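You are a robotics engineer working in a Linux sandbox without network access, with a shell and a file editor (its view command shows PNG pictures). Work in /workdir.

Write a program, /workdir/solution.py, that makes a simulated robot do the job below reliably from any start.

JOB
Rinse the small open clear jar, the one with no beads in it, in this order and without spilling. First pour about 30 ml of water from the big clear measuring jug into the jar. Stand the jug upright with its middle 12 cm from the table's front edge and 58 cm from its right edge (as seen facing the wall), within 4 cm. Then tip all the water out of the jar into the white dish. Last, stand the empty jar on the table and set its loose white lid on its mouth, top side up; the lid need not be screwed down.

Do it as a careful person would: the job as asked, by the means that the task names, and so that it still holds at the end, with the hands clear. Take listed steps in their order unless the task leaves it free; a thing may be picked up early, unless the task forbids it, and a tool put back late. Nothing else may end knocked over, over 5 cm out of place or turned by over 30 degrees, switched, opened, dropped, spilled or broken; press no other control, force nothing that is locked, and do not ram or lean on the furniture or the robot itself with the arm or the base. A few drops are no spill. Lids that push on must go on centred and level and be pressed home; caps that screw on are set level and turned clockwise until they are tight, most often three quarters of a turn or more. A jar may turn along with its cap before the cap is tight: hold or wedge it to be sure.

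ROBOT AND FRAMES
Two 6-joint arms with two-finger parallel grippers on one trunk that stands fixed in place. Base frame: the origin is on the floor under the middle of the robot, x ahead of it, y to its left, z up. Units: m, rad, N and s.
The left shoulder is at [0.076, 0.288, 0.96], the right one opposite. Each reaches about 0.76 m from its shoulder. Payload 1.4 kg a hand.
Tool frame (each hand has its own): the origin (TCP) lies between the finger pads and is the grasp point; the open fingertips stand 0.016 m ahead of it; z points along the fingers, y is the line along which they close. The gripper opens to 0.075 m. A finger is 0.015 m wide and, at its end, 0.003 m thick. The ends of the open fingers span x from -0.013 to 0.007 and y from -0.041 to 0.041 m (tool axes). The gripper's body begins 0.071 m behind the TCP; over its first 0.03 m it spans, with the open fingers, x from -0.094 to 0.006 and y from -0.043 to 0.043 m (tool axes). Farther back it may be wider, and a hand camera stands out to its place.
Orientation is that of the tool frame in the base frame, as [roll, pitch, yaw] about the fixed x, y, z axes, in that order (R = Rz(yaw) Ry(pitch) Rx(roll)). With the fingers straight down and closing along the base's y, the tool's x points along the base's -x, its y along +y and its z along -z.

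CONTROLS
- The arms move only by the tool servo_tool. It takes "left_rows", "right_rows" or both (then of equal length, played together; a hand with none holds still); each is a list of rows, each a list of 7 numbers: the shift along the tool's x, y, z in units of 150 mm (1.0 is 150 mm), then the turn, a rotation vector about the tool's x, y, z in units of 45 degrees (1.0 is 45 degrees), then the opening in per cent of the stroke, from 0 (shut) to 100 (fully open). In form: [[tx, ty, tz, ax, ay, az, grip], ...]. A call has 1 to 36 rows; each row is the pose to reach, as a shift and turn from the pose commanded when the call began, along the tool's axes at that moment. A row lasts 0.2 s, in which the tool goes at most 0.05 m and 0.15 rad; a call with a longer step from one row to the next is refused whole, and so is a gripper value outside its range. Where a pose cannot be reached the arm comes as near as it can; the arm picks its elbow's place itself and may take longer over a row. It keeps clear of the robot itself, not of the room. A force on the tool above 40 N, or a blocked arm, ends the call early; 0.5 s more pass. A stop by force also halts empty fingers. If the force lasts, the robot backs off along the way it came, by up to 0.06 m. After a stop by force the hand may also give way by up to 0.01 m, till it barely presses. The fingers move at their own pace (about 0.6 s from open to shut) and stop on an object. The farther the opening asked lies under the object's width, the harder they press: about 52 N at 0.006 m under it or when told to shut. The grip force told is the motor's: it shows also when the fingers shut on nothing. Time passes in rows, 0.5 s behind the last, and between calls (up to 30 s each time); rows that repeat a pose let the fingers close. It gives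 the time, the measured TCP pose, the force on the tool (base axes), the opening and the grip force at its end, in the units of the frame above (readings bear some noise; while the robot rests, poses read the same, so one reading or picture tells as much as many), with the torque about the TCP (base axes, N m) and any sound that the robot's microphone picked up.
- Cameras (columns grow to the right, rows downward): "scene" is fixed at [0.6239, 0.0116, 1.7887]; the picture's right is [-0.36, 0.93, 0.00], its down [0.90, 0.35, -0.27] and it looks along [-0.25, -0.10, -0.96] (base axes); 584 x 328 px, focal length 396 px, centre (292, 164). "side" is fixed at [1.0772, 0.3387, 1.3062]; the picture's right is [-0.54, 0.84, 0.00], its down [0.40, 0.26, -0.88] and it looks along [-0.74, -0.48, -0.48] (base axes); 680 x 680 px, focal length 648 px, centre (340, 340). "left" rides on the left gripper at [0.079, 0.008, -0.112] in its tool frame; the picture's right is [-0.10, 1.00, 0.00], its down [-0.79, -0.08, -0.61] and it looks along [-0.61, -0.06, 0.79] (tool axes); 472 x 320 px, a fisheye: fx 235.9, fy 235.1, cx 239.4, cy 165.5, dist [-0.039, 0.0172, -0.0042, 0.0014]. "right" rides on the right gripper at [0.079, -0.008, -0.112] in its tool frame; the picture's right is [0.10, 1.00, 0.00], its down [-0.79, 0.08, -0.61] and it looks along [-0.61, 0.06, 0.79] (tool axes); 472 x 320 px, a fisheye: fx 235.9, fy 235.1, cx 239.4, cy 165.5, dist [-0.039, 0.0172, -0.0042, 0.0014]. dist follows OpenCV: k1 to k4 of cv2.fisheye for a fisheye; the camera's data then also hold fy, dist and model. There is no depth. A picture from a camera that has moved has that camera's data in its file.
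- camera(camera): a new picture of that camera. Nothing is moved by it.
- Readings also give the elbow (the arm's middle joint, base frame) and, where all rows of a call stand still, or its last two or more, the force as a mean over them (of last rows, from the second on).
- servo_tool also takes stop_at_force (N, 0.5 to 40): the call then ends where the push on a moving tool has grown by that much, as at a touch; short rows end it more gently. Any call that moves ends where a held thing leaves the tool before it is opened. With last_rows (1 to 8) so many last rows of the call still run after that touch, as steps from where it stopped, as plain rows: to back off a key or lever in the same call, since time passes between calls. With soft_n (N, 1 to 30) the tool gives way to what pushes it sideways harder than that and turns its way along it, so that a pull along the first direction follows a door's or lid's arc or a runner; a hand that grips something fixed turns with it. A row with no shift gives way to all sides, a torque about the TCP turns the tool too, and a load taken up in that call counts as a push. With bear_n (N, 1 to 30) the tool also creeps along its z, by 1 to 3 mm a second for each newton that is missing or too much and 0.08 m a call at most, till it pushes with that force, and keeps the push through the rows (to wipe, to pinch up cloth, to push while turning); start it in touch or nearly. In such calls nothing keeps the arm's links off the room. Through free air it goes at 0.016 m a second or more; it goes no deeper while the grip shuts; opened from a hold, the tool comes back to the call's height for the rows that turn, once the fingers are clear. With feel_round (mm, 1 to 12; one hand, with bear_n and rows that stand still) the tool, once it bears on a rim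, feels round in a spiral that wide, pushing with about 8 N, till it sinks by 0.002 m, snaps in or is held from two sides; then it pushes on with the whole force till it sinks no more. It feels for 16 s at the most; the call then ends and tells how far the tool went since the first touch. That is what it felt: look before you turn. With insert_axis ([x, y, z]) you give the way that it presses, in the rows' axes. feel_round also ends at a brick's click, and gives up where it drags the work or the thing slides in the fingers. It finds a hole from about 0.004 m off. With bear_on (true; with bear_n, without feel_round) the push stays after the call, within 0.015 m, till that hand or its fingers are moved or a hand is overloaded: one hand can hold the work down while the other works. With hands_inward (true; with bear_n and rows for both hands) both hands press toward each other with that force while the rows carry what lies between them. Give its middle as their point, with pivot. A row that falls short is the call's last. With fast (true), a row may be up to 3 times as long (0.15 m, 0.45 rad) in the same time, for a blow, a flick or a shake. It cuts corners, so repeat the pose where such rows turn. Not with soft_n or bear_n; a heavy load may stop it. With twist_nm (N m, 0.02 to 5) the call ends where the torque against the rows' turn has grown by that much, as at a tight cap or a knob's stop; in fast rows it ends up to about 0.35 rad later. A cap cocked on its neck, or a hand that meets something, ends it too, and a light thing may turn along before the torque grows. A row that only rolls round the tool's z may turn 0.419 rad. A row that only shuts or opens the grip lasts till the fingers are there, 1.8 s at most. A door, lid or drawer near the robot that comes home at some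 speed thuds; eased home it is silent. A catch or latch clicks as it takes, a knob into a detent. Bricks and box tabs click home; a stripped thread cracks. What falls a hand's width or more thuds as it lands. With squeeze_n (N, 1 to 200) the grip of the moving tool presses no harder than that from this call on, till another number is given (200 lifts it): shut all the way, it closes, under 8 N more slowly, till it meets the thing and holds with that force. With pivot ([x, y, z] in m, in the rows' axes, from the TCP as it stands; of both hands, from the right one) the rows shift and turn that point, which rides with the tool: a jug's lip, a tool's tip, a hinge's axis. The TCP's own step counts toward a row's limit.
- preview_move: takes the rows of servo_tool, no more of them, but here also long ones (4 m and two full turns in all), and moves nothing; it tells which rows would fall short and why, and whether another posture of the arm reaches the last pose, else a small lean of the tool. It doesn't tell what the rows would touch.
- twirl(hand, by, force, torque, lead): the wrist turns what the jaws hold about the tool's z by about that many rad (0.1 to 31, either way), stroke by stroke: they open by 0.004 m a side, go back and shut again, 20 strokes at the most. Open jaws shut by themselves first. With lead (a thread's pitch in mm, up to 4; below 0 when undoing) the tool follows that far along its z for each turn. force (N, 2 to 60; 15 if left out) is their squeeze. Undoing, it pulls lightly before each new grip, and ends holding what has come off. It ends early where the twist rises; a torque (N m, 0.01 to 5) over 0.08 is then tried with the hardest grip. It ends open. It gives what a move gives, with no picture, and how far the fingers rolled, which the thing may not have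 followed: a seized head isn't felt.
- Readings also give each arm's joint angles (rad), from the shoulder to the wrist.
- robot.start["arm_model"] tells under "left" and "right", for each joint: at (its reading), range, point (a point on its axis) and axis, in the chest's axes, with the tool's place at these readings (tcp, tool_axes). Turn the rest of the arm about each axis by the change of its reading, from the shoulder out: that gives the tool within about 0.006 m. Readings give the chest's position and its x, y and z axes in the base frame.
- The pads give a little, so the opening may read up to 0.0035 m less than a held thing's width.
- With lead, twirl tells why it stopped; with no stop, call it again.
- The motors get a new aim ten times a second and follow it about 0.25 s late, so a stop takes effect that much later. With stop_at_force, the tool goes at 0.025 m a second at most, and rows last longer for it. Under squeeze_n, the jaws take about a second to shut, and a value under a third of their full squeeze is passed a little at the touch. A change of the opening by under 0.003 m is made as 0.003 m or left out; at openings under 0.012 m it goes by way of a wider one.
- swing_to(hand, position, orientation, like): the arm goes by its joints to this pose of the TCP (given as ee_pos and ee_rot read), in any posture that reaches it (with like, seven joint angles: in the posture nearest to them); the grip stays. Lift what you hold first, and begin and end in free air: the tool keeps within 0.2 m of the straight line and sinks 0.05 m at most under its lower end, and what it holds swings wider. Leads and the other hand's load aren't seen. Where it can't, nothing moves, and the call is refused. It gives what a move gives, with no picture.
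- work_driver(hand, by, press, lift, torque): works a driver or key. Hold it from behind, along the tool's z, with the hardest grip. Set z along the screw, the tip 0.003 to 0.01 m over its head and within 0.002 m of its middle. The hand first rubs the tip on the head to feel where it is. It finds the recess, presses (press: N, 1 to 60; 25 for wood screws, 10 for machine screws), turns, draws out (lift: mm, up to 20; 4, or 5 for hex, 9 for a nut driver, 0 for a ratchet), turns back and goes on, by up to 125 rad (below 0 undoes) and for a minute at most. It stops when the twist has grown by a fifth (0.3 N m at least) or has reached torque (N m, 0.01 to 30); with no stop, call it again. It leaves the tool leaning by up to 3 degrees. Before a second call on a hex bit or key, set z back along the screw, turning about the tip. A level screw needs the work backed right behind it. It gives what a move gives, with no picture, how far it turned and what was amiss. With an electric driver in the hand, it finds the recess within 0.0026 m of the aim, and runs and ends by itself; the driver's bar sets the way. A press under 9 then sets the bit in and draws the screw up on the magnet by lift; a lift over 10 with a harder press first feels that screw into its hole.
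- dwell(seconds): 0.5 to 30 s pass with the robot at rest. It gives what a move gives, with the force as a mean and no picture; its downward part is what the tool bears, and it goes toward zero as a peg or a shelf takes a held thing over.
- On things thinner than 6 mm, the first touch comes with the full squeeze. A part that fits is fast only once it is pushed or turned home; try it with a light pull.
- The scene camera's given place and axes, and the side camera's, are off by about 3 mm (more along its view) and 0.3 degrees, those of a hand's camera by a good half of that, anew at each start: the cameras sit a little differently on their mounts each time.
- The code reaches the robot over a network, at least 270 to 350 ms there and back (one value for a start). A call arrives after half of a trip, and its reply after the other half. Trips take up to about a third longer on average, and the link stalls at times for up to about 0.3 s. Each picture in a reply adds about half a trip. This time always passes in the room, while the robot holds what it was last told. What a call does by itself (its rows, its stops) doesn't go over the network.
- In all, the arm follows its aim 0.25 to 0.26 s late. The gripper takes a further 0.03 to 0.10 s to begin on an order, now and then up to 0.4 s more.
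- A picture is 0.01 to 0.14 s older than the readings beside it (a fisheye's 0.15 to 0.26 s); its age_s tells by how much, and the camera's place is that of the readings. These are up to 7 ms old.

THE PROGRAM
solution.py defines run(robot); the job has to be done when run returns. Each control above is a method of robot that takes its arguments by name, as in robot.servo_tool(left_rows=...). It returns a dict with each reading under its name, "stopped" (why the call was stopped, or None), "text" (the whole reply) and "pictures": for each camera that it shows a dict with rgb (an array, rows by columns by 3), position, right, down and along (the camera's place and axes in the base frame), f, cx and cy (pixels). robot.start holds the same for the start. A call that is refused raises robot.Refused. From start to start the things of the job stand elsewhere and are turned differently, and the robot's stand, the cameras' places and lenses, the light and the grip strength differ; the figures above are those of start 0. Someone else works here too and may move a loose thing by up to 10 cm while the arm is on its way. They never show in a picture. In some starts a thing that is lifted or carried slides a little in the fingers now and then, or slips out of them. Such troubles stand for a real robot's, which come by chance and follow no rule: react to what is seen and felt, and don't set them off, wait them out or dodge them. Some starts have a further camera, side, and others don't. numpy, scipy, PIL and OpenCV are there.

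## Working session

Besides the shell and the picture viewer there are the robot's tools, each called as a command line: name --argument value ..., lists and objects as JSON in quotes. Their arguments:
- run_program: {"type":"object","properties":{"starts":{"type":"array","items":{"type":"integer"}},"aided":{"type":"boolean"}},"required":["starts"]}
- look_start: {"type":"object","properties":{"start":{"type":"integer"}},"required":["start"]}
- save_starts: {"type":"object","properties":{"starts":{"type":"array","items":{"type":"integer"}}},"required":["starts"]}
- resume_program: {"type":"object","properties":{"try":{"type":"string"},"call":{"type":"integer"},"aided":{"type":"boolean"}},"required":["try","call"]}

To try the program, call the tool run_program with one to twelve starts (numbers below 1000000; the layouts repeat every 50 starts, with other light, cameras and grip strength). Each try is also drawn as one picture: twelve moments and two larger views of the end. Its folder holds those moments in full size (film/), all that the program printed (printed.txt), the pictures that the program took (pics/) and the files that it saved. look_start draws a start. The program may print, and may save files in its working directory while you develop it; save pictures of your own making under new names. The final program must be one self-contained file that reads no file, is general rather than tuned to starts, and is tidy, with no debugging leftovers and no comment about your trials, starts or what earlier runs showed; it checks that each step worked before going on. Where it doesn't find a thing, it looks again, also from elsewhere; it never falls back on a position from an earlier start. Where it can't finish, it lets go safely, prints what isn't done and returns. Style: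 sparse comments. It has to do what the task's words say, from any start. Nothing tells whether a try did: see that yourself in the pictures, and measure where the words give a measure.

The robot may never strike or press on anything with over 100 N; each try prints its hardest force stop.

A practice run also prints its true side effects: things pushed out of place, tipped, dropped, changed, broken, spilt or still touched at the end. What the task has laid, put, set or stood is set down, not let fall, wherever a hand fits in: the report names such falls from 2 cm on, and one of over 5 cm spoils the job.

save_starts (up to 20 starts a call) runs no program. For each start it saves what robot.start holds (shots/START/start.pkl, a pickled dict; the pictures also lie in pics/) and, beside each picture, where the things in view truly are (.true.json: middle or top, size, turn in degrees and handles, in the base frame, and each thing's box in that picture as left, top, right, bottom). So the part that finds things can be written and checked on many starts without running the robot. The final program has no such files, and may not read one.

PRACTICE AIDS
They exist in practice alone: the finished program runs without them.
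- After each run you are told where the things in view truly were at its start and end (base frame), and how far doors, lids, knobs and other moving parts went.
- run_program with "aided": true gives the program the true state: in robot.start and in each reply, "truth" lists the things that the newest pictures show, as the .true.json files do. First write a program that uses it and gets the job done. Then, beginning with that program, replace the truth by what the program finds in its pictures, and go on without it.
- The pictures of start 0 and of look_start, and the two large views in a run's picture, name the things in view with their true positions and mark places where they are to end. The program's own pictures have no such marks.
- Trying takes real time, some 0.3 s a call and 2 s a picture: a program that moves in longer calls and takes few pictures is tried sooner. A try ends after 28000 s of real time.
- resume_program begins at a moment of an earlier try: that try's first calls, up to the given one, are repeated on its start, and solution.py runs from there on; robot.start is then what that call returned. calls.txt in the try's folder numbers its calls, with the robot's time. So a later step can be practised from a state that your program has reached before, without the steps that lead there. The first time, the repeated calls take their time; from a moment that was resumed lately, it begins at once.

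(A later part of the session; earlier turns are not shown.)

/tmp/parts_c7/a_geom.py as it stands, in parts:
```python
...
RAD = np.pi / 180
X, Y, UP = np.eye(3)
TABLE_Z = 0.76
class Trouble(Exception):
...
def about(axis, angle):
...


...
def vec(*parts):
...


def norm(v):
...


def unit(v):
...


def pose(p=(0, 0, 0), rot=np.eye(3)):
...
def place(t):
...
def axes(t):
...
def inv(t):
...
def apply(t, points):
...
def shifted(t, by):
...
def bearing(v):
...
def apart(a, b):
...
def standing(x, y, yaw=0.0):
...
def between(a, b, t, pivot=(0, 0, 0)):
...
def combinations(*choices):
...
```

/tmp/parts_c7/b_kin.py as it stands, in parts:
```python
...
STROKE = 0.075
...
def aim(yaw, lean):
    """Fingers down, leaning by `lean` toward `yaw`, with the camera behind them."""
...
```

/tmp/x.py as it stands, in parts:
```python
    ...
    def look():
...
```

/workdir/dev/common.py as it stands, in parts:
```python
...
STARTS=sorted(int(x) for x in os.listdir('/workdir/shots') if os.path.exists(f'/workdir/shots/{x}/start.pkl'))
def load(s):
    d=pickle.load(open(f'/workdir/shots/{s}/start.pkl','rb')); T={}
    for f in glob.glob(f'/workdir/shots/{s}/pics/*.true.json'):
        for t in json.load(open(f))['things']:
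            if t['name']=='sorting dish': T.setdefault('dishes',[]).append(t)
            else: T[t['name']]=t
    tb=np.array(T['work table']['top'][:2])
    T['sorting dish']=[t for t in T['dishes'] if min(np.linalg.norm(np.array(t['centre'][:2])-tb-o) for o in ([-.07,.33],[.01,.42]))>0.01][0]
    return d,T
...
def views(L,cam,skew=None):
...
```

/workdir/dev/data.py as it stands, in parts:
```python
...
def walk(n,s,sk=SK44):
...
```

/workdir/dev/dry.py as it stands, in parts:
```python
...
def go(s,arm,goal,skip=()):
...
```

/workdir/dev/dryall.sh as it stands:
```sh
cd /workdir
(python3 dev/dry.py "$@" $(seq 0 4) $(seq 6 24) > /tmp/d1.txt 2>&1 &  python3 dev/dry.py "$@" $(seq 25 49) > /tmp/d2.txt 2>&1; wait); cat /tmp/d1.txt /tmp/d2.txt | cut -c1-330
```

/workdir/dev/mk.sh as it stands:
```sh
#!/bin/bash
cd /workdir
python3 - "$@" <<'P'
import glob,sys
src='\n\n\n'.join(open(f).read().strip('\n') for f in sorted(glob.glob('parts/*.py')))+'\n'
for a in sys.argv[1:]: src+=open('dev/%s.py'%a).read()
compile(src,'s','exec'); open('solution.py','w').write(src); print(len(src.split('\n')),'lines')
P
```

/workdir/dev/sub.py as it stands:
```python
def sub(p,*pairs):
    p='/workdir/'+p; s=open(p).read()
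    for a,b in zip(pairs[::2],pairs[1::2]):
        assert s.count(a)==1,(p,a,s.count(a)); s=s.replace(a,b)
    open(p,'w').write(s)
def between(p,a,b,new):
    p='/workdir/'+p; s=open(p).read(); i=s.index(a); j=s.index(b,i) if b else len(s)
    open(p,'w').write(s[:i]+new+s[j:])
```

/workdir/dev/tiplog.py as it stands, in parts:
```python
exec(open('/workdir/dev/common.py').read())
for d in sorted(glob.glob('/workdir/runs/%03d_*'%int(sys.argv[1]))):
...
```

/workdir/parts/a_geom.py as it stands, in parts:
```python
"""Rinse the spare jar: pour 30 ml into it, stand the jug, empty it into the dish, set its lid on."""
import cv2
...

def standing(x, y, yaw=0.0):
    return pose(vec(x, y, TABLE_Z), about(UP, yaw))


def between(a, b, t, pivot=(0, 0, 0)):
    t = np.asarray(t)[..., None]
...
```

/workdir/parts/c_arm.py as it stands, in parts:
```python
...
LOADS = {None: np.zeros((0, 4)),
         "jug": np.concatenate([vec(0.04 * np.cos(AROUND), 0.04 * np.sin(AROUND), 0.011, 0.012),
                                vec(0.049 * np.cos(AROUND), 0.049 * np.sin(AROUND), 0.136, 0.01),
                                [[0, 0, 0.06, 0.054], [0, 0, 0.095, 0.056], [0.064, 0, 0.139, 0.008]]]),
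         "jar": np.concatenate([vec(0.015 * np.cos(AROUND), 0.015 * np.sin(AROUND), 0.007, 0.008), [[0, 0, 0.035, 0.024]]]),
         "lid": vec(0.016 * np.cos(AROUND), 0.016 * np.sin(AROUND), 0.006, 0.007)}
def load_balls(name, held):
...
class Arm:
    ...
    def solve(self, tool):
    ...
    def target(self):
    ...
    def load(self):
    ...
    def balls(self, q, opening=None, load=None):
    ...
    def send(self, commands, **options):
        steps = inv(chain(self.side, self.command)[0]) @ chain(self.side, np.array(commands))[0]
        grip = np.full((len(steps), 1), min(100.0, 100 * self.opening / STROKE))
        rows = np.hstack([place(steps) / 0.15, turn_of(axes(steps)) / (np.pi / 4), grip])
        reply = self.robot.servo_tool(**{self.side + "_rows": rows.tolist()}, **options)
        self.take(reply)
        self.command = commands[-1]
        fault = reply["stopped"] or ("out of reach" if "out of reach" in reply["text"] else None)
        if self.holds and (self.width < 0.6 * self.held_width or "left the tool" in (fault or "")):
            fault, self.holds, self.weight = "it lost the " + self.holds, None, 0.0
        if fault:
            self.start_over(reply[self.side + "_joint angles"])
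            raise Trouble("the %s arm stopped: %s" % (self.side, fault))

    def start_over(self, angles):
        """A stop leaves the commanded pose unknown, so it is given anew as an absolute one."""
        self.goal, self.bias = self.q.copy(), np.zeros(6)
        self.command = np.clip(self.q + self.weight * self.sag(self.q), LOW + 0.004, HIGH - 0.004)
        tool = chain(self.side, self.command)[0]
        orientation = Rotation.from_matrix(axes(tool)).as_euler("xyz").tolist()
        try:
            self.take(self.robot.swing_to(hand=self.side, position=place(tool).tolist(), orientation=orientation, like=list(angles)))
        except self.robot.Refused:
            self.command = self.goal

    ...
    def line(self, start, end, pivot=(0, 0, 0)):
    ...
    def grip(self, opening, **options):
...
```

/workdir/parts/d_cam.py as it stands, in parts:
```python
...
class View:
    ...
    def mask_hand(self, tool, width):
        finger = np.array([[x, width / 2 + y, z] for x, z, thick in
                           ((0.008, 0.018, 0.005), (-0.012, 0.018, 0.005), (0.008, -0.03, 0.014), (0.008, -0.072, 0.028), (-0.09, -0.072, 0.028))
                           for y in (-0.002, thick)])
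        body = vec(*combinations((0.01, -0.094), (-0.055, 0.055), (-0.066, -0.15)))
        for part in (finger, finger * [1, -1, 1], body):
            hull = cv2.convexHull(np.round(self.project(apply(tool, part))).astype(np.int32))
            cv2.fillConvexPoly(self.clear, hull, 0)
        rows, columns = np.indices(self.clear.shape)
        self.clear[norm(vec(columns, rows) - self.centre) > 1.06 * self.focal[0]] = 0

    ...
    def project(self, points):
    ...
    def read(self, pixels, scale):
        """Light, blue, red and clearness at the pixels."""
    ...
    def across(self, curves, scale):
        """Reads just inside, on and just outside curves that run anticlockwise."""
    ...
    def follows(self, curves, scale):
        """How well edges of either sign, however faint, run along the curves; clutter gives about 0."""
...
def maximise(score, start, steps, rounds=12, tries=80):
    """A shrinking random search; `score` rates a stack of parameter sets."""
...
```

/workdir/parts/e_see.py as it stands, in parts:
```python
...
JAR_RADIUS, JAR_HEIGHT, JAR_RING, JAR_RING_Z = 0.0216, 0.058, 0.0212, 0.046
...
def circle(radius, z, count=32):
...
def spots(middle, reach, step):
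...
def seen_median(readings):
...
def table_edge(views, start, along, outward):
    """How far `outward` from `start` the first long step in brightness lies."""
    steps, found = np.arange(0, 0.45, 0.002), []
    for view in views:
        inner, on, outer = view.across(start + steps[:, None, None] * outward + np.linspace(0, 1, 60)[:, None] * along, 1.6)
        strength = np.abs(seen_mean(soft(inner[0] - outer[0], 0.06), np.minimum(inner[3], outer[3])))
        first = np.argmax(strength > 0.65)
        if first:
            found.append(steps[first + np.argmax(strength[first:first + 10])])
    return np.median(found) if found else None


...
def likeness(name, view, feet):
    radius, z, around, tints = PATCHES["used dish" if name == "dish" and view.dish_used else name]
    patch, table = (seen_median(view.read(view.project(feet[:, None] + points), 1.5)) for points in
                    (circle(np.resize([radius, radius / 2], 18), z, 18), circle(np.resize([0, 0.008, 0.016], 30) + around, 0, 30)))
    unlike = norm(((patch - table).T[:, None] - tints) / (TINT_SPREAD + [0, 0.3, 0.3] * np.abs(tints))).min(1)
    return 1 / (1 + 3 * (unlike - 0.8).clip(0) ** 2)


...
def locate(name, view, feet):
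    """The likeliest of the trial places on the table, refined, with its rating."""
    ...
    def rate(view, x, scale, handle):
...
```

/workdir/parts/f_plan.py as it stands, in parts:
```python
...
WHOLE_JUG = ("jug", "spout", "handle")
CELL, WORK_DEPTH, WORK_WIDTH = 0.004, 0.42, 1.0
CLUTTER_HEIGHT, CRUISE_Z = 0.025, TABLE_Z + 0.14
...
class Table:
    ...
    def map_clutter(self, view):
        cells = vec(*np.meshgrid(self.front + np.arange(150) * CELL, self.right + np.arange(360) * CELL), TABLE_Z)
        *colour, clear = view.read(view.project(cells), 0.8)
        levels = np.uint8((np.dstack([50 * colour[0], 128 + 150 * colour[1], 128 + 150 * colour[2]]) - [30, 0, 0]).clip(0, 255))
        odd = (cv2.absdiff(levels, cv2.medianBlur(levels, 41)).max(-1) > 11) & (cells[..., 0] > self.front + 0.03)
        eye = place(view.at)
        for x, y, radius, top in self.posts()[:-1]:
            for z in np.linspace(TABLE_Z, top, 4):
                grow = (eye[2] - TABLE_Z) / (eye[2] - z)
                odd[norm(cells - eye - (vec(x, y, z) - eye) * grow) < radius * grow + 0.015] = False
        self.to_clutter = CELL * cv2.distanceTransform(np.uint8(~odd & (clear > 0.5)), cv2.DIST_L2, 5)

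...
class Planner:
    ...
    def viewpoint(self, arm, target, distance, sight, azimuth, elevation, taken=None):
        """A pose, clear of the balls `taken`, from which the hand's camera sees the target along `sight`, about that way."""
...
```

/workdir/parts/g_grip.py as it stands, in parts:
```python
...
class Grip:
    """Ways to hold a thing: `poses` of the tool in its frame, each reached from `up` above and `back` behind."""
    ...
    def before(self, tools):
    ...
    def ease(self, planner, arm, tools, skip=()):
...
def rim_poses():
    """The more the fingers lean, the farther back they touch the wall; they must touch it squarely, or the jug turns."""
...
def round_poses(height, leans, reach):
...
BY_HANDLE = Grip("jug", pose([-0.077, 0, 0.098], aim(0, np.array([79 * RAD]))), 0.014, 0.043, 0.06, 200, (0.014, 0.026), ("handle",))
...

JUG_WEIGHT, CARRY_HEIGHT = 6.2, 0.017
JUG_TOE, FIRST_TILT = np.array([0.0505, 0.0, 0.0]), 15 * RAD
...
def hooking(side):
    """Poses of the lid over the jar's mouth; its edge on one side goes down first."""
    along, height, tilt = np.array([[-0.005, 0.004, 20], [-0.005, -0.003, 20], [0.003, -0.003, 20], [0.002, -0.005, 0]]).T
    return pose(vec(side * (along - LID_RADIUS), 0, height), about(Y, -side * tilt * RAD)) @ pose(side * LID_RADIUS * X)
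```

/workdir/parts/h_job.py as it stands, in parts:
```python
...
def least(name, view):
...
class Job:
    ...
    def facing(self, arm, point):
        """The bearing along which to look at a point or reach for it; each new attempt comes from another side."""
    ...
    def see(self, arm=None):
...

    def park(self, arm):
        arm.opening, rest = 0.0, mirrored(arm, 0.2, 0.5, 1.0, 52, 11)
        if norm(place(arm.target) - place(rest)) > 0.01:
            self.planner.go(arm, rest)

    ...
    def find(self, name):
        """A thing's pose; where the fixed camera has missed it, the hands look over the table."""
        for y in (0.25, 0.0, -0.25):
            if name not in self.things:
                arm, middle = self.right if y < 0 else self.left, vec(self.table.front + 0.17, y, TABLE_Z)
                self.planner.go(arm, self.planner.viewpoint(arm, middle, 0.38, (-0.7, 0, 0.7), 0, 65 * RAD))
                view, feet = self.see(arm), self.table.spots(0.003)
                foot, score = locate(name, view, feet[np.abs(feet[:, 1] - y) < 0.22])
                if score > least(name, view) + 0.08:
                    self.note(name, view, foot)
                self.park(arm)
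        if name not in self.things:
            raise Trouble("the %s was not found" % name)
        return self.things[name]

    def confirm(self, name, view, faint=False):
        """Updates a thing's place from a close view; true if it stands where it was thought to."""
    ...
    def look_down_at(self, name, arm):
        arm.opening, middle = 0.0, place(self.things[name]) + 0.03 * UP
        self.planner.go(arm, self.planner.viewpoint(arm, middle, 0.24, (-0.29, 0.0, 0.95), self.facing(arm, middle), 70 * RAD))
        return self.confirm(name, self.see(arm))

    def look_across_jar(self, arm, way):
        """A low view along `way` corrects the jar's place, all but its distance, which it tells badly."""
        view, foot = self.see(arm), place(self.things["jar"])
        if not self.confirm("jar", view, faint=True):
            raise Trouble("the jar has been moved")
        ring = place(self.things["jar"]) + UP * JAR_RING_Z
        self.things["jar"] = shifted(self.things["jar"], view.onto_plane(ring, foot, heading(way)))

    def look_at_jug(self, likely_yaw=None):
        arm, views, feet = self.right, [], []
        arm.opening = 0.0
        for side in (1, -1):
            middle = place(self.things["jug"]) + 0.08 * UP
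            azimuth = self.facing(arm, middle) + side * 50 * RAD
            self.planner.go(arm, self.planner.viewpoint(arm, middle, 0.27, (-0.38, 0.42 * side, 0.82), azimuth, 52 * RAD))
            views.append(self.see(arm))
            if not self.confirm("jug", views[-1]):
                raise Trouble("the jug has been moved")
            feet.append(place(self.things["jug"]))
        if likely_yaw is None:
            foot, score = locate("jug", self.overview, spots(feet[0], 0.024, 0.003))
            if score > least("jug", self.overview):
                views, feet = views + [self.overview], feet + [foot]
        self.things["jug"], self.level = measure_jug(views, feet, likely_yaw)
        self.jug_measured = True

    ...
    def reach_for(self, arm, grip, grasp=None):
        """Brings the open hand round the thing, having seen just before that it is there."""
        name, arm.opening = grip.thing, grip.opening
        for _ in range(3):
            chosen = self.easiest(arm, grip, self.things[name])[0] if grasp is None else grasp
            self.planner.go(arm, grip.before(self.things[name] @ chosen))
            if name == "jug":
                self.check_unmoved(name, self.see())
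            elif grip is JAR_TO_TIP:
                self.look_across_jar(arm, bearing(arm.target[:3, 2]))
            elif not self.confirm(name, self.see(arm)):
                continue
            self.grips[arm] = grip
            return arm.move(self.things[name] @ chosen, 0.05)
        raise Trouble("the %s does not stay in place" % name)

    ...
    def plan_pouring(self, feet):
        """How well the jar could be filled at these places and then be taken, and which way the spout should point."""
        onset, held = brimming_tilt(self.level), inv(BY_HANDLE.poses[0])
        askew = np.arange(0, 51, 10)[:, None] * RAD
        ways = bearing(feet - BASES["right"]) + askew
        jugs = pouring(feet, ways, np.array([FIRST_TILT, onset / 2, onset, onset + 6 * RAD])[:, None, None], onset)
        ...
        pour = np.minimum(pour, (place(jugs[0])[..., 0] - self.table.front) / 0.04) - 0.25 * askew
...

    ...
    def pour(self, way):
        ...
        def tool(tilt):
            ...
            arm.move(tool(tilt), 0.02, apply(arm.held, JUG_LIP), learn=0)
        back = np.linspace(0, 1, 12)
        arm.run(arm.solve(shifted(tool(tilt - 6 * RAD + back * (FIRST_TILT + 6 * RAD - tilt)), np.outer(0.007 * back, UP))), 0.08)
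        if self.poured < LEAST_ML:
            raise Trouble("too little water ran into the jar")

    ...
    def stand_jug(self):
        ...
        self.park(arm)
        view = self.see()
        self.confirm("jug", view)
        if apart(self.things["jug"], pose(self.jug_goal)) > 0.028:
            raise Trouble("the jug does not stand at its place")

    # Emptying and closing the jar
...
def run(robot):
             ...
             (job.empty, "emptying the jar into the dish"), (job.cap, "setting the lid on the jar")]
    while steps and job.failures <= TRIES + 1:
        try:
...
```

```bash
cd /workdir; cp -r parts old/parts_c10; awk 'length>120{c++} length>130{d++} length>140{e++} END{print c,d,e}' parts/*.py; which black ruff autopep8 yapf pyflakes; python3 -c "import pyflakes" ; python3 - <<'P'
import re,glob,ast
src='\n'.join(open(f).read() for f in sorted(glob.glob('parts/*.py')))
t=ast.parse(src); names=set()
for n in ast.walk(t):
    if isinstance(n,(ast.FunctionDef,ast.ClassDef)): names.add(n.name)
    if isinstance(n,ast.Name) and isinstance(n.ctx,ast.Store) and n.id.isupper(): names.add(n.id)
    if isinstance(n,ast.Attribute) and isinstance(n.ctx,ast.Store): names.add(n.attr)
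for n in sorted(names):
    if len(re.findall(r'\b'+n+r'\b',src))<2: print('unused',n)
P
grep -n '.\{121,\}' parts/[a-g]*.py | cut -c1-200
```

```text
44 16 2
parts/b_kin.py:16:                      + [[-0.044, 0, -0.135, 0.033], [-0.044, 0, -0.175, 0.036], [0.04, 0, -0.125, 0.01], [0.086, 0, -0.12, 0.016]])
parts/c_arm.py:13:         "jar": np.concatenate([vec(0.015 * np.cos(AROUND), 0.015 * np.sin(AROUND), 0.007, 0.008), [[0, 0, 0.035, 0.024]]]),
parts/c_arm.py:46:        """The wrist joints are skewed against their readings, which are right at the TCP for a hand that points down."""
parts/c_arm.py:74:        links = [wrist + 0.062 * pins[..., 4, :]] + [pitch + share * (elbow - pitch) for share in (0, 0.25, 0.5, 0.75, 1)]
parts/c_arm.py:104:            self.take(self.robot.swing_to(hand=self.side, position=place(tool).tolist(), orientation=orientation, like=list(angles)))
parts/d_cam.py:38:                           ((0.008, 0.018, 0.005), (-0.012, 0.018, 0.005), (0.008, -0.03, 0.014), (0.008, -0.072, 0.028), (-0.09, -0.072, 0.028))
parts/d_cam.py:116:        spread = np.linalg.cholesky(0.75 * away.T @ away / len(order) + 0.2 * spread.T @ spread + 1e-16 * np.eye(len(middle))).T
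parts/e_see.py:17:# A patch of each thing (radius, height), the radius of the table round it, and the tints it may have against that table.
parts/e_see.py:18:PATCHES = {"jar": (0.012, 0.006, 0.042, [(-0.14, 0.0, 0.0), (-0.21, 0.048, -0.045), (-0.04, 0.02, -0.017), (-0.15, -0.035, 0.02)]),
parts/e_see.py:53:        inner, on, outer = view.across(start + steps[:, None, None] * outward + np.linspace(0, 1, 60)[:, None] * along, 1.6)
parts/e_see.py:117:    return sum(weight * view.follows(apply(poses[:, None], part), scale).mean((1, 2)) for weight, part in parts if weight)
parts/e_see.py:132:                    (circle(np.resize([radius, radius / 2], 18), z, 18), circle(np.resize([0, 0.008, 0.016], 30) + around, 0, 30)))
parts/e_see.py:168:        best, score = maximise(lambda x: rate(view, trial(x), scale) - 0.015 * (x * x).sum(-1), best, [0.33 * scale] * 6, 14, 90)
parts/e_see.py:174:    angle, ahead, drop = combinations(np.arange(-4, 37, 2) * RAD, np.arange(-0.032, 0.021, 0.004), np.arange(-0.008, 0.06, 0.004))
parts/e_see.py:200:            best, _ = maximise(lambda x: rate(view, x, scale, 0), best, np.array([0.002, 0.002, 0.001, 0.003, 0]) * scale, 10, 60)
parts/e_see.py:203:    fits = [maximise(lambda x: rate(view, x, 1.0, 0.8), np.r_[start, yaws[np.argmax(votes)]], [0.0015, 0.0015, 0.001, 0.002, 0.04])[0]
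parts/f_plan.py:6:POSTS = {"jug": ("jug", 0.0, 0.059, 0.146), "spout": ("jug", 0.055, 0.018, 0.146), "handle": ("jug", -0.083, 0.019, 0.141),
parts/f_plan.py:21:    return (np.sqrt(((points ** 2).sum(-1)[..., None] - 2 * points @ centres.T + (centres ** 2).sum(-1)).clip(0)) - radii).min(-1)
parts/f_plan.py:32:        return vec(*combinations(self.front + np.arange(0.015, WORK_DEPTH, step), np.arange(0, WORK_WIDTH, step) - WORK_WIDTH / 2), TABLE_Z)
parts/f_plan.py:42:        levels = np.uint8((np.dstack([50 * colour[0], 128 + 150 * colour[1], 128 + 150 * colour[2]]) - [30, 0, 0]).clip(0, 255))
parts/f_plan.py:90:        """A pose, clear of the balls `taken`, from which the hand's camera sees the target along `sight`, about that way."""
parts/f_plan.py:115:        cruise = 0 if arm.holds or apart(start, goal) < 0.05 else (CRUISE_Z - np.array([start[2, 3], goal[2, 3]])).clip(0)
parts/f_plan.py:128:            cost = (((1 - eases) ** 2 + risk).mean(1) + 0.6 * norm(np.diff(points, axis=1)).sum(1) + 0.1 * np.abs(x[:, 4]))
parts/g_grip.py:16:        return planner.ease(arm, np.stack([tools, self.before(tools)]), self.touches + skip, self.opening, LOADS[None]).min(0)
parts/g_grip.py:20:    """The more the fingers lean, the farther back they touch the wall; they must touch it squarely, or the jug turns."""
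parts/g_grip.py:22:    return pose(rot=about(UP, side)) @ pose(vec(0.0555, way * (0.022 * lean - 0.012), 0.119), about(Y, 3 * RAD) @ aim(way * 90 * RAD, lean))
parts/g_grip.py:30:BY_HANDLE = Grip("jug", pose([-0.077, 0, 0.098], aim(0, np.array([79 * RAD]))), 0.014, 0.043, 0.06, 200, (0.014, 0.026), ("handle",))
parts/g_grip.py:64:    along, height, tilt = np.array([[-0.005, 0.004, 20], [-0.005, -0.003, 20], [0.003, -0.003, 20], [0.002, -0.005, 0]]).Twhich: no black in (/usr/local/sbin:/usr/local/bin:/usr/sbin:/usr/bin:/sbin:/bin)
which: no ruff in (/usr/local/sbin:/usr/local/bin:/usr/sbin:/usr/bin:/sbin:/bin)
which: no autopep8 in (/usr/local/sbin:/usr/local/bin:/usr/sbin:/usr/bin:/sbin:/bin)
which: no yapf in (/usr/local/sbin:/usr/local/bin:/usr/sbin:/usr/bin:/sbin:/bin)
which: no pyflakes in (/usr/local/sbin:/usr/local/bin:/usr/sbin:/usr/bin:/sbin:/bin)
Traceback (most recent call last):
  File "<string>", line 1, in <module>
    import pyflakes
ModuleNotFoundError: No module named 'pyflakes'
```

```bash
cd /workdir; cat > /tmp/tidy1.py <<'P'
exec(open('dev/sub.py').read())
sub('parts/a_geom.py','''def standing(x, y, yaw=0.0):
    return pose(vec(x, y, TABLE_Z), about(UP, yaw))


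''','','Rinse the spare jar: pour 30 ml into it, stand the jug, empty it into the dish, set its lid on.','Rinses the open jar: pours 30 ml into it, stands the jug, empties the jar into the dish and sets its lid on.')
s=open('dev/common.py').read()
if 'def standing' not in s: open('dev/common.py','w').write(s.replace("def load(s):","def standing(x,y,yaw=0.0): return pose(vec(x,y,TABLE_Z),about(UP,yaw))\ndef load(s):",1))
sub('parts/b_kin.py','''                      + [[-0.044, 0, -0.135, 0.033], [-0.044, 0, -0.175, 0.036], [0.04, 0, -0.125, 0.01], [0.086, 0, -0.12, 0.016]])''',
'''                      + [[-0.044, 0, -0.135, 0.033], [-0.044, 0, -0.175, 0.036],
                         [0.04, 0, -0.125, 0.01], [0.086, 0, -0.12, 0.016]])''')
sub('parts/c_arm.py','''0.007, 0.008), [[0, 0, 0.035, 0.024]]]),''','''0.007, 0.008),
                                [[0, 0, 0.035, 0.024]]]),''',
'''The wrist joints are skewed against their readings, which are right at the TCP for a hand that points down.''','''The wrist joints are skewed against their readings; the TCP reads true for a hand that points down.''',
'''        links = [wrist + 0.062 * pins[..., 4, :]] + [pitch + share * (elbow - pitch) for share in (0, 0.25, 0.5, 0.75, 1)]
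''','''        links = [wrist + 0.062 * pins[..., 4, :]] + [pitch + share * (elbow - pitch) for share in np.linspace(0, 1, 5)]
''','''        orientation = Rotation.from_matrix(axes(tool)).as_euler("xyz").tolist()
''','''        position, orientation = place(tool).tolist(), Rotation.from_matrix(axes(tool)).as_euler("xyz").tolist()
''','position=place(tool).tolist(), orientation=','position=position, orientation=')
sub('parts/d_cam.py','''        finger = np.array([[x, width / 2 + y, z] for x, z, thick in
                           ((0.008, 0.018, 0.005), (-0.012, 0.018, 0.005), (0.008, -0.03, 0.014), (0.008, -0.072, 0.028), (-0.09, -0.072, 0.028))
                           for y in (-0.002, thick)])
''','''        corners = ((0.008, 0.018, 0.005), (-0.012, 0.018, 0.005), (0.008, -0.03, 0.014),
                   (0.008, -0.072, 0.028), (-0.09, -0.072, 0.028))
        finger = np.array([[x, width / 2 + y, z] for x, z, thick in corners for y in (-0.002, thick)])
''','''        spread = np.linalg.cholesky(0.75 * away.T @ away / len(order) + 0.2 * spread.T @ spread + 1e-16 * np.eye(len(middle))).T
''','''        covariance = 0.75 * away.T @ away / len(order) + 0.2 * spread.T @ spread
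        spread = np.linalg.cholesky(covariance + 1e-16 * np.eye(len(middle))).T
''')
sub('parts/e_see.py','''# A patch of each thing (radius, height), the radius of the table round it, and the tints it may have against that table.''','''# A patch of each thing (radius, height), the radius of the table round it, and its likely tints against that table.''',
'''[(-0.14, 0.0, 0.0), (-0.21, 0.048, -0.045), (-0.04, 0.02, -0.017), (-0.15, -0.035, 0.02)]),''','''[(-0.14, 0.0, 0.0), (-0.21, 0.048, -0.045),
                                         (-0.04, 0.02, -0.017), (-0.15, -0.035, 0.02)]),''',
'''    for view in views:
        inner, on, outer = view.across(start + steps[:, None, None] * outward + np.linspace(0, 1, 60)[:, None] * along, 1.6)
''','''    lines = start + steps[:, None, None] * outward + np.linspace(0, 1, 60)[:, None] * along
    for view in views:
        inner, on, outer = view.across(lines, 1.6)
''','''    return sum(weight * view.follows(apply(poses[:, None], part), scale).mean((1, 2)) for weight, part in parts if weight)
''','''    return sum(weight * view.follows(apply(poses[:, None], part), scale).mean((1, 2))
               for weight, part in parts if weight)
''','''    patch, table = (seen_median(view.read(view.project(feet[:, None] + points), 1.5)) for points in
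                    (circle(np.resize([radius, radius / 2], 18), z, 18), circle(np.resize([0, 0.008, 0.016], 30) + around, 0, 30)))
''','''    rings = circle(np.resize([radius, radius / 2], 18), z, 18), circle(np.resize([0, 0.008, 0.016], 30) + around, 0, 30)
    patch, table = (seen_median(view.read(view.project(feet[:, None] + points), 1.5)) for points in rings)
''','''- 0.015 * (x * x).sum(-1), best, [0.33 * scale] * 6, 14, 90)''','''- 0.015 * (x * x).sum(-1),
                               best, [0.33 * scale] * 6, 14, 90)''',
'''np.arange(-0.032, 0.021, 0.004), np.arange(-0.008, 0.06, 0.004))''','''np.arange(-0.032, 0.021, 0.004),
                                      np.arange(-0.008, 0.06, 0.004))''',
'''            best, _ = maximise(lambda x: rate(view, x, scale, 0), best, np.array([0.002, 0.002, 0.001, 0.003, 0]) * scale, 10, 60)
''','''            steps = np.array([0.002, 0.002, 0.001, 0.003, 0]) * scale
            best, _ = maximise(lambda x: rate(view, x, scale, 0), best, steps, 10, 60)
''','''    fits = [maximise(lambda x: rate(view, x, 1.0, 0.8), np.r_[start, yaws[np.argmax(votes)]], [0.0015, 0.0015, 0.001, 0.002, 0.04])[0]
            for view, start in zip(views, fits)]
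''','''    yaw, steps = yaws[np.argmax(votes)], [0.0015, 0.0015, 0.001, 0.002, 0.04]
    fits = [maximise(lambda x: rate(view, x, 1.0, 0.8), np.r_[start, yaw], steps)[0]
            for view, start in zip(views, fits)]
''')
sub('parts/f_plan.py','''POSTS = {"jug": ("jug", 0.0, 0.059, 0.146), "spout": ("jug", 0.055, 0.018, 0.146), "handle": ("jug", -0.083, 0.019, 0.141),
         "jar": ("jar", 0.0, 0.024, 0.058), "lid": ("lid", 0.0, 0.023, 0.012), "dish": ("dish", 0.0, 0.041, 0.024)}''',
'''POSTS = {"jug": ("jug", 0.0, 0.059, 0.146), "spout": ("jug", 0.055, 0.018, 0.146),
         "handle": ("jug", -0.083, 0.019, 0.141), "jar": ("jar", 0.0, 0.024, 0.058),
         "lid": ("lid", 0.0, 0.023, 0.012), "dish": ("dish", 0.0, 0.041, 0.024)}''',
'''    return (np.sqrt(((points ** 2).sum(-1)[..., None] - 2 * points @ centres.T + (centres ** 2).sum(-1)).clip(0)) - radii).min(-1)
''','''    squares = (points ** 2).sum(-1)[..., None] - 2 * points @ centres.T + (centres ** 2).sum(-1)
    return (np.sqrt(squares.clip(0)) - radii).min(-1)
''','''        return vec(*combinations(self.front + np.arange(0.015, WORK_DEPTH, step), np.arange(0, WORK_WIDTH, step) - WORK_WIDTH / 2), TABLE_Z)
''','''        depth, along = combinations(np.arange(0.015, WORK_DEPTH, step), np.arange(0, WORK_WIDTH, step))
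        return vec(self.front + depth, along - WORK_WIDTH / 2, TABLE_Z)
''','''        *colour, clear = view.read(view.project(cells), 0.8)
        levels = np.uint8((np.dstack([50 * colour[0], 128 + 150 * colour[1], 128 + 150 * colour[2]]) - [30, 0, 0]).clip(0, 255))
''','''        light, blue, red, clear = view.read(view.project(cells), 0.8)
        levels = np.uint8(np.dstack([50 * light - 30, 128 + 150 * blue, 128 + 150 * red]).clip(0, 255))
''','''A pose, clear of the balls `taken`, from which the hand's camera sees the target along `sight`, about that way.''','''A pose clear of the balls `taken` from which the hand's camera sees the target along `sight`.''',
'''        cruise = 0 if arm.holds or apart(start, goal) < 0.05 else (CRUISE_Z - np.array([start[2, 3], goal[2, 3]])).clip(0)
''','''        stays_low = arm.holds or apart(start, goal) < 0.05
        cruise = 0 if stays_low else (CRUISE_Z - np.array([start[2, 3], goal[2, 3]])).clip(0)
''','''            cost = (((1 - eases) ** 2 + risk).mean(1) + 0.6 * norm(np.diff(points, axis=1)).sum(1) + 0.1 * np.abs(x[:, 4]))
''','''            length = norm(np.diff(points, axis=1)).sum(1)
            cost = ((1 - eases) ** 2 + risk).mean(1) + 0.6 * length + 0.1 * np.abs(x[:, 4])
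''')
sub('parts/g_grip.py','''        return planner.ease(arm, np.stack([tools, self.before(tools)]), self.touches + skip, self.opening, LOADS[None]).min(0)
''','''        both = np.stack([tools, self.before(tools)])
        return planner.ease(arm, both, self.touches + skip, self.opening, LOADS[None]).min(0)
''','''The more the fingers lean, the farther back they touch the wall; they must touch it squarely, or the jug turns.''','''The fingers must meet the wall squarely, or the jug turns; where they touch it depends on their lean.''',
'''    return pose(rot=about(UP, side)) @ pose(vec(0.0555, way * (0.022 * lean - 0.012), 0.119), about(Y, 3 * RAD) @ aim(way * 90 * RAD, lean))
''','''    on_wall = pose(vec(0.0555, way * (0.022 * lean - 0.012), 0.119), about(Y, 3 * RAD) @ aim(way * 90 * RAD, lean))
    return pose(rot=about(UP, side)) @ on_wall
''','''    along, height, tilt = np.array([[-0.005, 0.004, 20], [-0.005, -0.003, 20], [0.003, -0.003, 20], [0.002, -0.005, 0]]).T
''','''    along, height = np.array([[-0.005, -0.005, 0.003, 0.002], [0.004, -0.003, -0.003, -0.005]])
    tilt = np.array([20, 20, 20, 0]) * RAD
''','about(Y, -side * tilt * RAD)','about(Y, -side * tilt)')
between('parts/g_grip.py','BY_HANDLE = Grip','JUG_WEIGHT, CARRY','''BY_HANDLE = Grip("jug", pose([-0.077, 0, 0.098], aim(0, np.array([79 * RAD]))),
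                 up=0.014, back=0.043, opening=0.06, squeeze=200, widths=(0.014, 0.026), touches=("handle",))
BY_RIM = Grip("jug", rim_poses(),
              up=0.06, back=0.0, opening=0.045, squeeze=200, widths=(0.002, 0.014), touches=WHOLE_JUG)
JAR_TO_TIP = Grip("jar", round_poses(0.03, [50], [0, 0, 0]),
                  up=0.06, back=0.03, opening=STROKE, squeeze=20, widths=(0.039, 0.048), touches=("jar",))
JAR_TO_MOVE = Grip("jar", round_poses(0.03, [20, 35, 50], [0, 0, 0]),
                   up=0.06, back=0.03, opening=STROKE, squeeze=20, widths=(0.039, 0.048), touches=("jar",))
BY_SKIRT = Grip("lid", round_poses(0.003, [20], [0.003, 0, 0.016]),
                up=0.065, back=0.0, opening=0.07, squeeze=15, widths=(0.04, 0.048), touches=("lid",))
JAR_AND_LID = Grip("jar", round_poses(0.032, [20, 32], [0, 0, 0.016]),
                   up=0.08, back=0.0, opening=0.07, squeeze=8, widths=(0.04, 0.05), touches=("jar",))

''')
P
python3 /tmp/tidy1.py; grep -n '.\{121,\}' parts/*.py | cut -c1-220
```

```text
parts/c_arm.py:105:            self.take(self.robot.swing_to(hand=self.side, position=position, orientation=orientation, like=list(angles)))
parts/h_job.py:114:        (foot, score), (elsewhere, rival) = (locate(name, view, spots(thought, reach, 0.003)) for reach in (0.024, 0.12))
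parts/h_job.py:125:        self.planner.go(arm, self.planner.viewpoint(arm, middle, 0.24, (-0.29, 0.0, 0.95), self.facing(arm, middle), 70 * RAD))
parts/h_job.py:142:            self.planner.go(arm, self.planner.viewpoint(arm, middle, 0.27, (-0.38, 0.42 * side, 0.82), azimuth, 52 * RAD))
parts/h_job.py:232:        ease = np.minimum(self.planner.ease(arm, tools), self.planner.ease(arm, grip.before(tools), (), grip.opening, LOADS[None]))
parts/h_job.py:275:            carry = self.planner.ease(arm, shifted(ways @ grasp, UP * CARRY_HEIGHT), WHOLE_JUG, 0.01, load_balls("jug", inv(grasp)))
parts/h_job.py:294:        pour = self.planner.ease(self.right, jugs @ inv(held), WHOLE_JUG + ("jar", "left"), 0.02, load_balls("jug", held)).min(0)
parts/h_job.py:296:        take = JAR_TO_TIP.ease(self.planner, self.left, pose(feet)[:, None] @ JAR_TO_TIP.poses[::2], WHOLE_JUG + ("right",)).max(1)
parts/h_job.py:343:        taken = self.right.balls(self.right.solve(np.array([BY_HANDLE.before(coming[0]), *coming])), 0.06, load_balls("jug", inv(grasp)))
parts/h_job.py:344:        self.planner.go(arm, self.planner.viewpoint(arm, foot + UP * JAR_RING_Z, 0.24, (-0.29, -0.14, 0.95), way - 85 * RAD, 24 * RAD, taken))
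parts/h_job.py:400:        arm.run(arm.solve(shifted(tool(tilt - 6 * RAD + back * (FIRST_TILT + 6 * RAD - tilt)), np.outer(0.007 * back, UP))), 0.08)
parts/h_job.py:443:        choices = combinations(np.arange(-180, 180, 10) * RAD, np.arange(-45, 46, 15) * RAD, (-0.2, 0, 0.2), (0.008, 0.018, 0.028))
parts/h_job.py:450:        best = np.argmax(ease.clip(None, 0.8) - 0.25 * np.abs(choices[1]) - 0.3 * np.abs(choices[2]) - 5 * choices[3] - 0.05 * turned)
parts/h_job.py:453:        return lambda tilt: tipping(place(self.things["dish"]), *[c[best] for c in choices], np.asarray(tilt) * RAD) @ inv(held)
parts/h_job.py:462:        in_sight = (norm(np.cross(centres - dish, unit(place(self.overview.at) - dish))) - radii).min(-1).clip(None, 0.045)
parts/h_job.py:544:        """Lid and jar are equally wide: fingers that close lightly on both bring a lid that hangs on the rim into line."""
parts/h_job.py:582:    steps = [(job.prepare, "finding the table"), (job.fill, "pouring 30 ml into the jar"), (job.stand_jug, "standing the jug"),
```

```bash
cd /workdir; cat > /tmp/tidy2.py <<'P'
exec(open('dev/sub.py').read())
sub('parts/c_arm.py','''            self.take(self.robot.swing_to(hand=self.side, position=position, orientation=orientation, like=list(angles)))
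''','''            self.take(self.robot.swing_to(hand=self.side, position=position, orientation=orientation, like=angles))
''','self.start_over(reply[self.side + "_joint angles"])','self.start_over(list(reply[self.side + "_joint angles"]))')
sub('parts/h_job.py','''        (foot, score), (elsewhere, rival) = (locate(name, view, spots(thought, reach, 0.003)) for reach in (0.024, 0.12))
''','''        foot, score = locate(name, view, spots(thought, 0.024, 0.003))
        elsewhere, rival = locate(name, view, spots(thought, 0.12, 0.003))
''','''    def park(self, arm):
''','''    def look(self, arm, *viewpoint):
        arm.opening = 0.0
        self.planner.go(arm, self.planner.viewpoint(arm, *viewpoint))
        return self.see(arm)

    def park(self, arm):
''','''                self.planner.go(arm, self.planner.viewpoint(arm, middle, 0.38, (-0.7, 0, 0.7), 0, 65 * RAD))
                view, feet = self.see(arm), self.table.spots(0.003)
''','''                view, feet = self.look(arm, middle, 0.38, (-0.7, 0, 0.7), 0, 65 * RAD), self.table.spots(0.003)
''','''        arm.opening, middle = 0.0, place(self.things[name]) + 0.03 * UP
        self.planner.go(arm, self.planner.viewpoint(arm, middle, 0.24, (-0.29, 0.0, 0.95), self.facing(arm, middle), 70 * RAD))
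        return self.confirm(name, self.see(arm))
''','''        middle = place(self.things[name]) + 0.03 * UP
        return self.confirm(name, self.look(arm, middle, 0.24, (-0.29, 0.0, 0.95), self.facing(arm, middle), 70 * RAD))
''','''    def look_across_jar(self, arm, way):
        """A low view along `way` corrects the jar's place, all but its distance, which it tells badly."""
        view, foot = self.see(arm), place(self.things["jar"])
''','''    def look_across_jar(self, view, way):
        """A low view along `way` corrects the jar's place, all but its distance, which it tells badly."""
        foot = place(self.things["jar"])
''','self.look_across_jar(arm, bearing(arm.target[:3, 2]))','self.look_across_jar(self.see(arm), bearing(arm.target[:3, 2]))',
'''        arm.opening = 0.0
        for side in (1, -1):
''','''        for side in (1, -1):
''','''            self.planner.go(arm, self.planner.viewpoint(arm, middle, 0.27, (-0.38, 0.42 * side, 0.82), azimuth, 52 * RAD))
            views.append(self.see(arm))
''','''            views.append(self.look(arm, middle, 0.27, (-0.38, 0.42 * side, 0.82), azimuth, 52 * RAD))
''','''        ease = np.minimum(self.planner.ease(arm, tools), self.planner.ease(arm, grip.before(tools), (), grip.opening, LOADS[None]))
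''','''        leaving = self.planner.ease(arm, grip.before(tools), (), grip.opening, LOADS[None])
        ease = np.minimum(self.planner.ease(arm, tools), leaving)
''','''            carry = self.planner.ease(arm, shifted(ways @ grasp, UP * CARRY_HEIGHT), WHOLE_JUG, 0.01, load_balls("jug", inv(grasp)))
''','''            lifted = shifted(ways @ grasp, UP * CARRY_HEIGHT)
            carry = self.planner.ease(arm, lifted, WHOLE_JUG, 0.01, load_balls("jug", inv(grasp)))
''','''        pour = self.planner.ease(self.right, jugs @ inv(held), WHOLE_JUG + ("jar", "left"), 0.02, load_balls("jug", held)).min(0)
        pour = np.minimum(pour, (place(jugs[0])[..., 0] - self.table.front) / 0.04) - 0.25 * askew
        take = JAR_TO_TIP.ease(self.planner, self.left, pose(feet)[:, None] @ JAR_TO_TIP.poses[::2], WHOLE_JUG + ("right",)).max(1)
''','''        pour = self.planner.ease(self.right, jugs @ inv(held), WHOLE_JUG + ("jar", "left"), 0.02, load).min(0)
        pour = np.minimum(pour, (place(jugs[0])[..., 0] - self.table.front) / 0.04) - 0.25 * askew
        grasps = pose(feet)[:, None] @ JAR_TO_TIP.poses[::2]
        take = JAR_TO_TIP.ease(self.planner, self.left, grasps, WHOLE_JUG + ("right",)).max(1)
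''','''        askew = np.arange(0, 51, 10)[:, None] * RAD
''','''        askew, load = np.arange(0, 51, 10)[:, None] * RAD, load_balls("jug", held)
''','''        taken = self.right.balls(self.right.solve(np.array([BY_HANDLE.before(coming[0]), *coming])), 0.06, load_balls("jug", inv(grasp)))
        self.planner.go(arm, self.planner.viewpoint(arm, foot + UP * JAR_RING_Z, 0.24, (-0.29, -0.14, 0.95), way - 85 * RAD, 24 * RAD, taken))
        self.look_across_jar(arm, way + np.pi / 2)
''','''        postures = self.right.solve(np.array([BY_HANDLE.before(coming[0]), *coming]))
        taken = self.right.balls(postures, BY_HANDLE.opening, load_balls("jug", inv(grasp)))
        view = self.look(arm, foot + UP * JAR_RING_Z, 0.24, (-0.29, -0.14, 0.95), way - 85 * RAD, 24 * RAD, taken)
        self.look_across_jar(view, way + np.pi / 2)
''','''        back = np.linspace(0, 1, 12)
        arm.run(arm.solve(shifted(tool(tilt - 6 * RAD + back * (FIRST_TILT + 6 * RAD - tilt)), np.outer(0.007 * back, UP))), 0.08)
''','''        back = shifted(tool(np.linspace(tilt - 6 * RAD, FIRST_TILT, 12)), np.outer(np.linspace(0, 0.007, 12), UP))
        arm.run(arm.solve(back), 0.08)
''','''        choices = combinations(np.arange(-180, 180, 10) * RAD, np.arange(-45, 46, 15) * RAD, (-0.2, 0, 0.2), (0.008, 0.018, 0.028))
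''','''        _, spin, drift, rise = choices = np.array(combinations(
            np.arange(-180, 180, 10) * RAD, np.arange(-45, 46, 15) * RAD, (-0.2, 0, 0.2), (0.008, 0.018, 0.028)))
''','''        best = np.argmax(ease.clip(None, 0.8) - 0.25 * np.abs(choices[1]) - 0.3 * np.abs(choices[2]) - 5 * choices[3] - 0.05 * turned)
''','''        best = np.argmax(ease.clip(None, 0.8) - 0.25 * np.abs(spin) - 0.3 * np.abs(drift) - 5 * rise - 0.05 * turned)
''','*[c[best] for c in choices], np.asarray','*choices[:, best], np.asarray',
'''        in_sight = (norm(np.cross(centres - dish, unit(place(self.overview.at) - dish))) - radii).min(-1).clip(None, 0.045)
''','''        sight = unit(place(self.overview.at) - dish)
        in_sight = (norm(np.cross(centres - dish, sight)) - radii).min(-1).clip(None, 0.045)
''','Lid and jar are equally wide: fingers that close lightly on both bring a lid that hangs on the rim into line.','Lid and jar are equally wide, so a light pinch on both brings a lid that hangs on the rim into line.',
'''        view = self.see()
        self.confirm("jug", view)
        if apart(self.things["jug"], pose(self.jug_goal)) > 0.028:
            raise Trouble("the jug does not stand at its place")
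''','''        self.confirm("jug", self.see())
        if apart(self.things["jug"], pose(self.jug_goal)) > 0.028:
            raise Trouble("the jug does not stand at its place")

    def check_jug(self):
        view = self.see()
        foot, score = locate("jug", view, spots(self.jug_goal, 0.03, 0.003))
        if self.failures or score < least("jug", view) or apart(pose(foot), pose(self.jug_goal)) > 0.03:
            self.stand_jug()
''')
between('parts/h_job.py','    steps = [(job.prepare','    while steps','''    steps = [(job.prepare, "finding the table"),
             (job.fill, "pouring 30 ml into the jar"),
             (job.stand_jug, "standing the jug at its place"),
             (job.empty, "emptying the jar into the dish"),
             (job.cap, "setting the lid on the jar"),
             (job.check_jug, "checking that the jug is still at its place")]
''')
P
python3 /tmp/tidy2.py; grep -n '.\{121,\}' parts/*.py | cut -c1-220; dev/mk.sh; export OMP_NUM_THREADS=1; bash dev/dryall.sh
```

```text
1572 lines
0 lRJlc; 1 Jlc; 2 t288 p47 cpu5 rim jug jarl (high jar 33) lid []
3 RJlc; 4 lRJlc; 6 t311 p48 cpu5 jarl rim jug jarl (high jar 42) lid []
7 lRJlc; 8 RJlc; 9 t322 p48 cpu4 jarl rim jug jarl (high jar 46) lid []
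10 t323 p48 cpu4 jarl rim jug jarl (high jar 43) lid []
11 lRJlc; 12 t294 p48 cpu4 rim jug jarl (high jar 45) lid []
13 RJlc; 14 Jlc; 15 t245 p45 cpu3 jug jarl (high jar 39) lid []
16 lRJlc; 17 lRJlc; 18 lJlc; 19 RJlc; 20 t295 p48 cpu4 rim jug jarl (high jar 44) lid []
21 RJlc; 22 lJlc; 23 RJlc; 24 lRJlc; 25 lRJlc; 26 lJlc; 27 Jlc; 28 lRJlc; 29 RJlc; 30 lRJlc; 31 Jlc; 32 lJlc; 33 lRJlc; 34 RJlc; 35 t328 p49 cpu5 jarl rim jug jarl (high jar 50) lid []
36 lJlc; 37 lJlc; 38 t290 p48 cpu4 rim jug jarl (high jar 49) lid []
39 lRJlc; 40 Jlc; 41 t288 p48 cpu3 rim jug jarl (high jar 42) lid []
42 lJlc; 43 t237 p44 cpu2 jug jarl (tilt jar 0.10) lid []
44 Jlc; 45 lRJlc; 46 t326 p48 cpu5 jarl rim jug jarl (high jar 39) lid []
47 t301 p48 cpu5 rim jug jarl (high jar 33) lid []
48 rRRJlc; 49 RJlc; 
```

```bash
cd /workdir; dev/mk.sh; md5sum solution.py; cp solution.py old/clean_v1.py
```

```text
1572 lines
2b166701338f5a2d2d03afe29e6b08fa  solution.py
```

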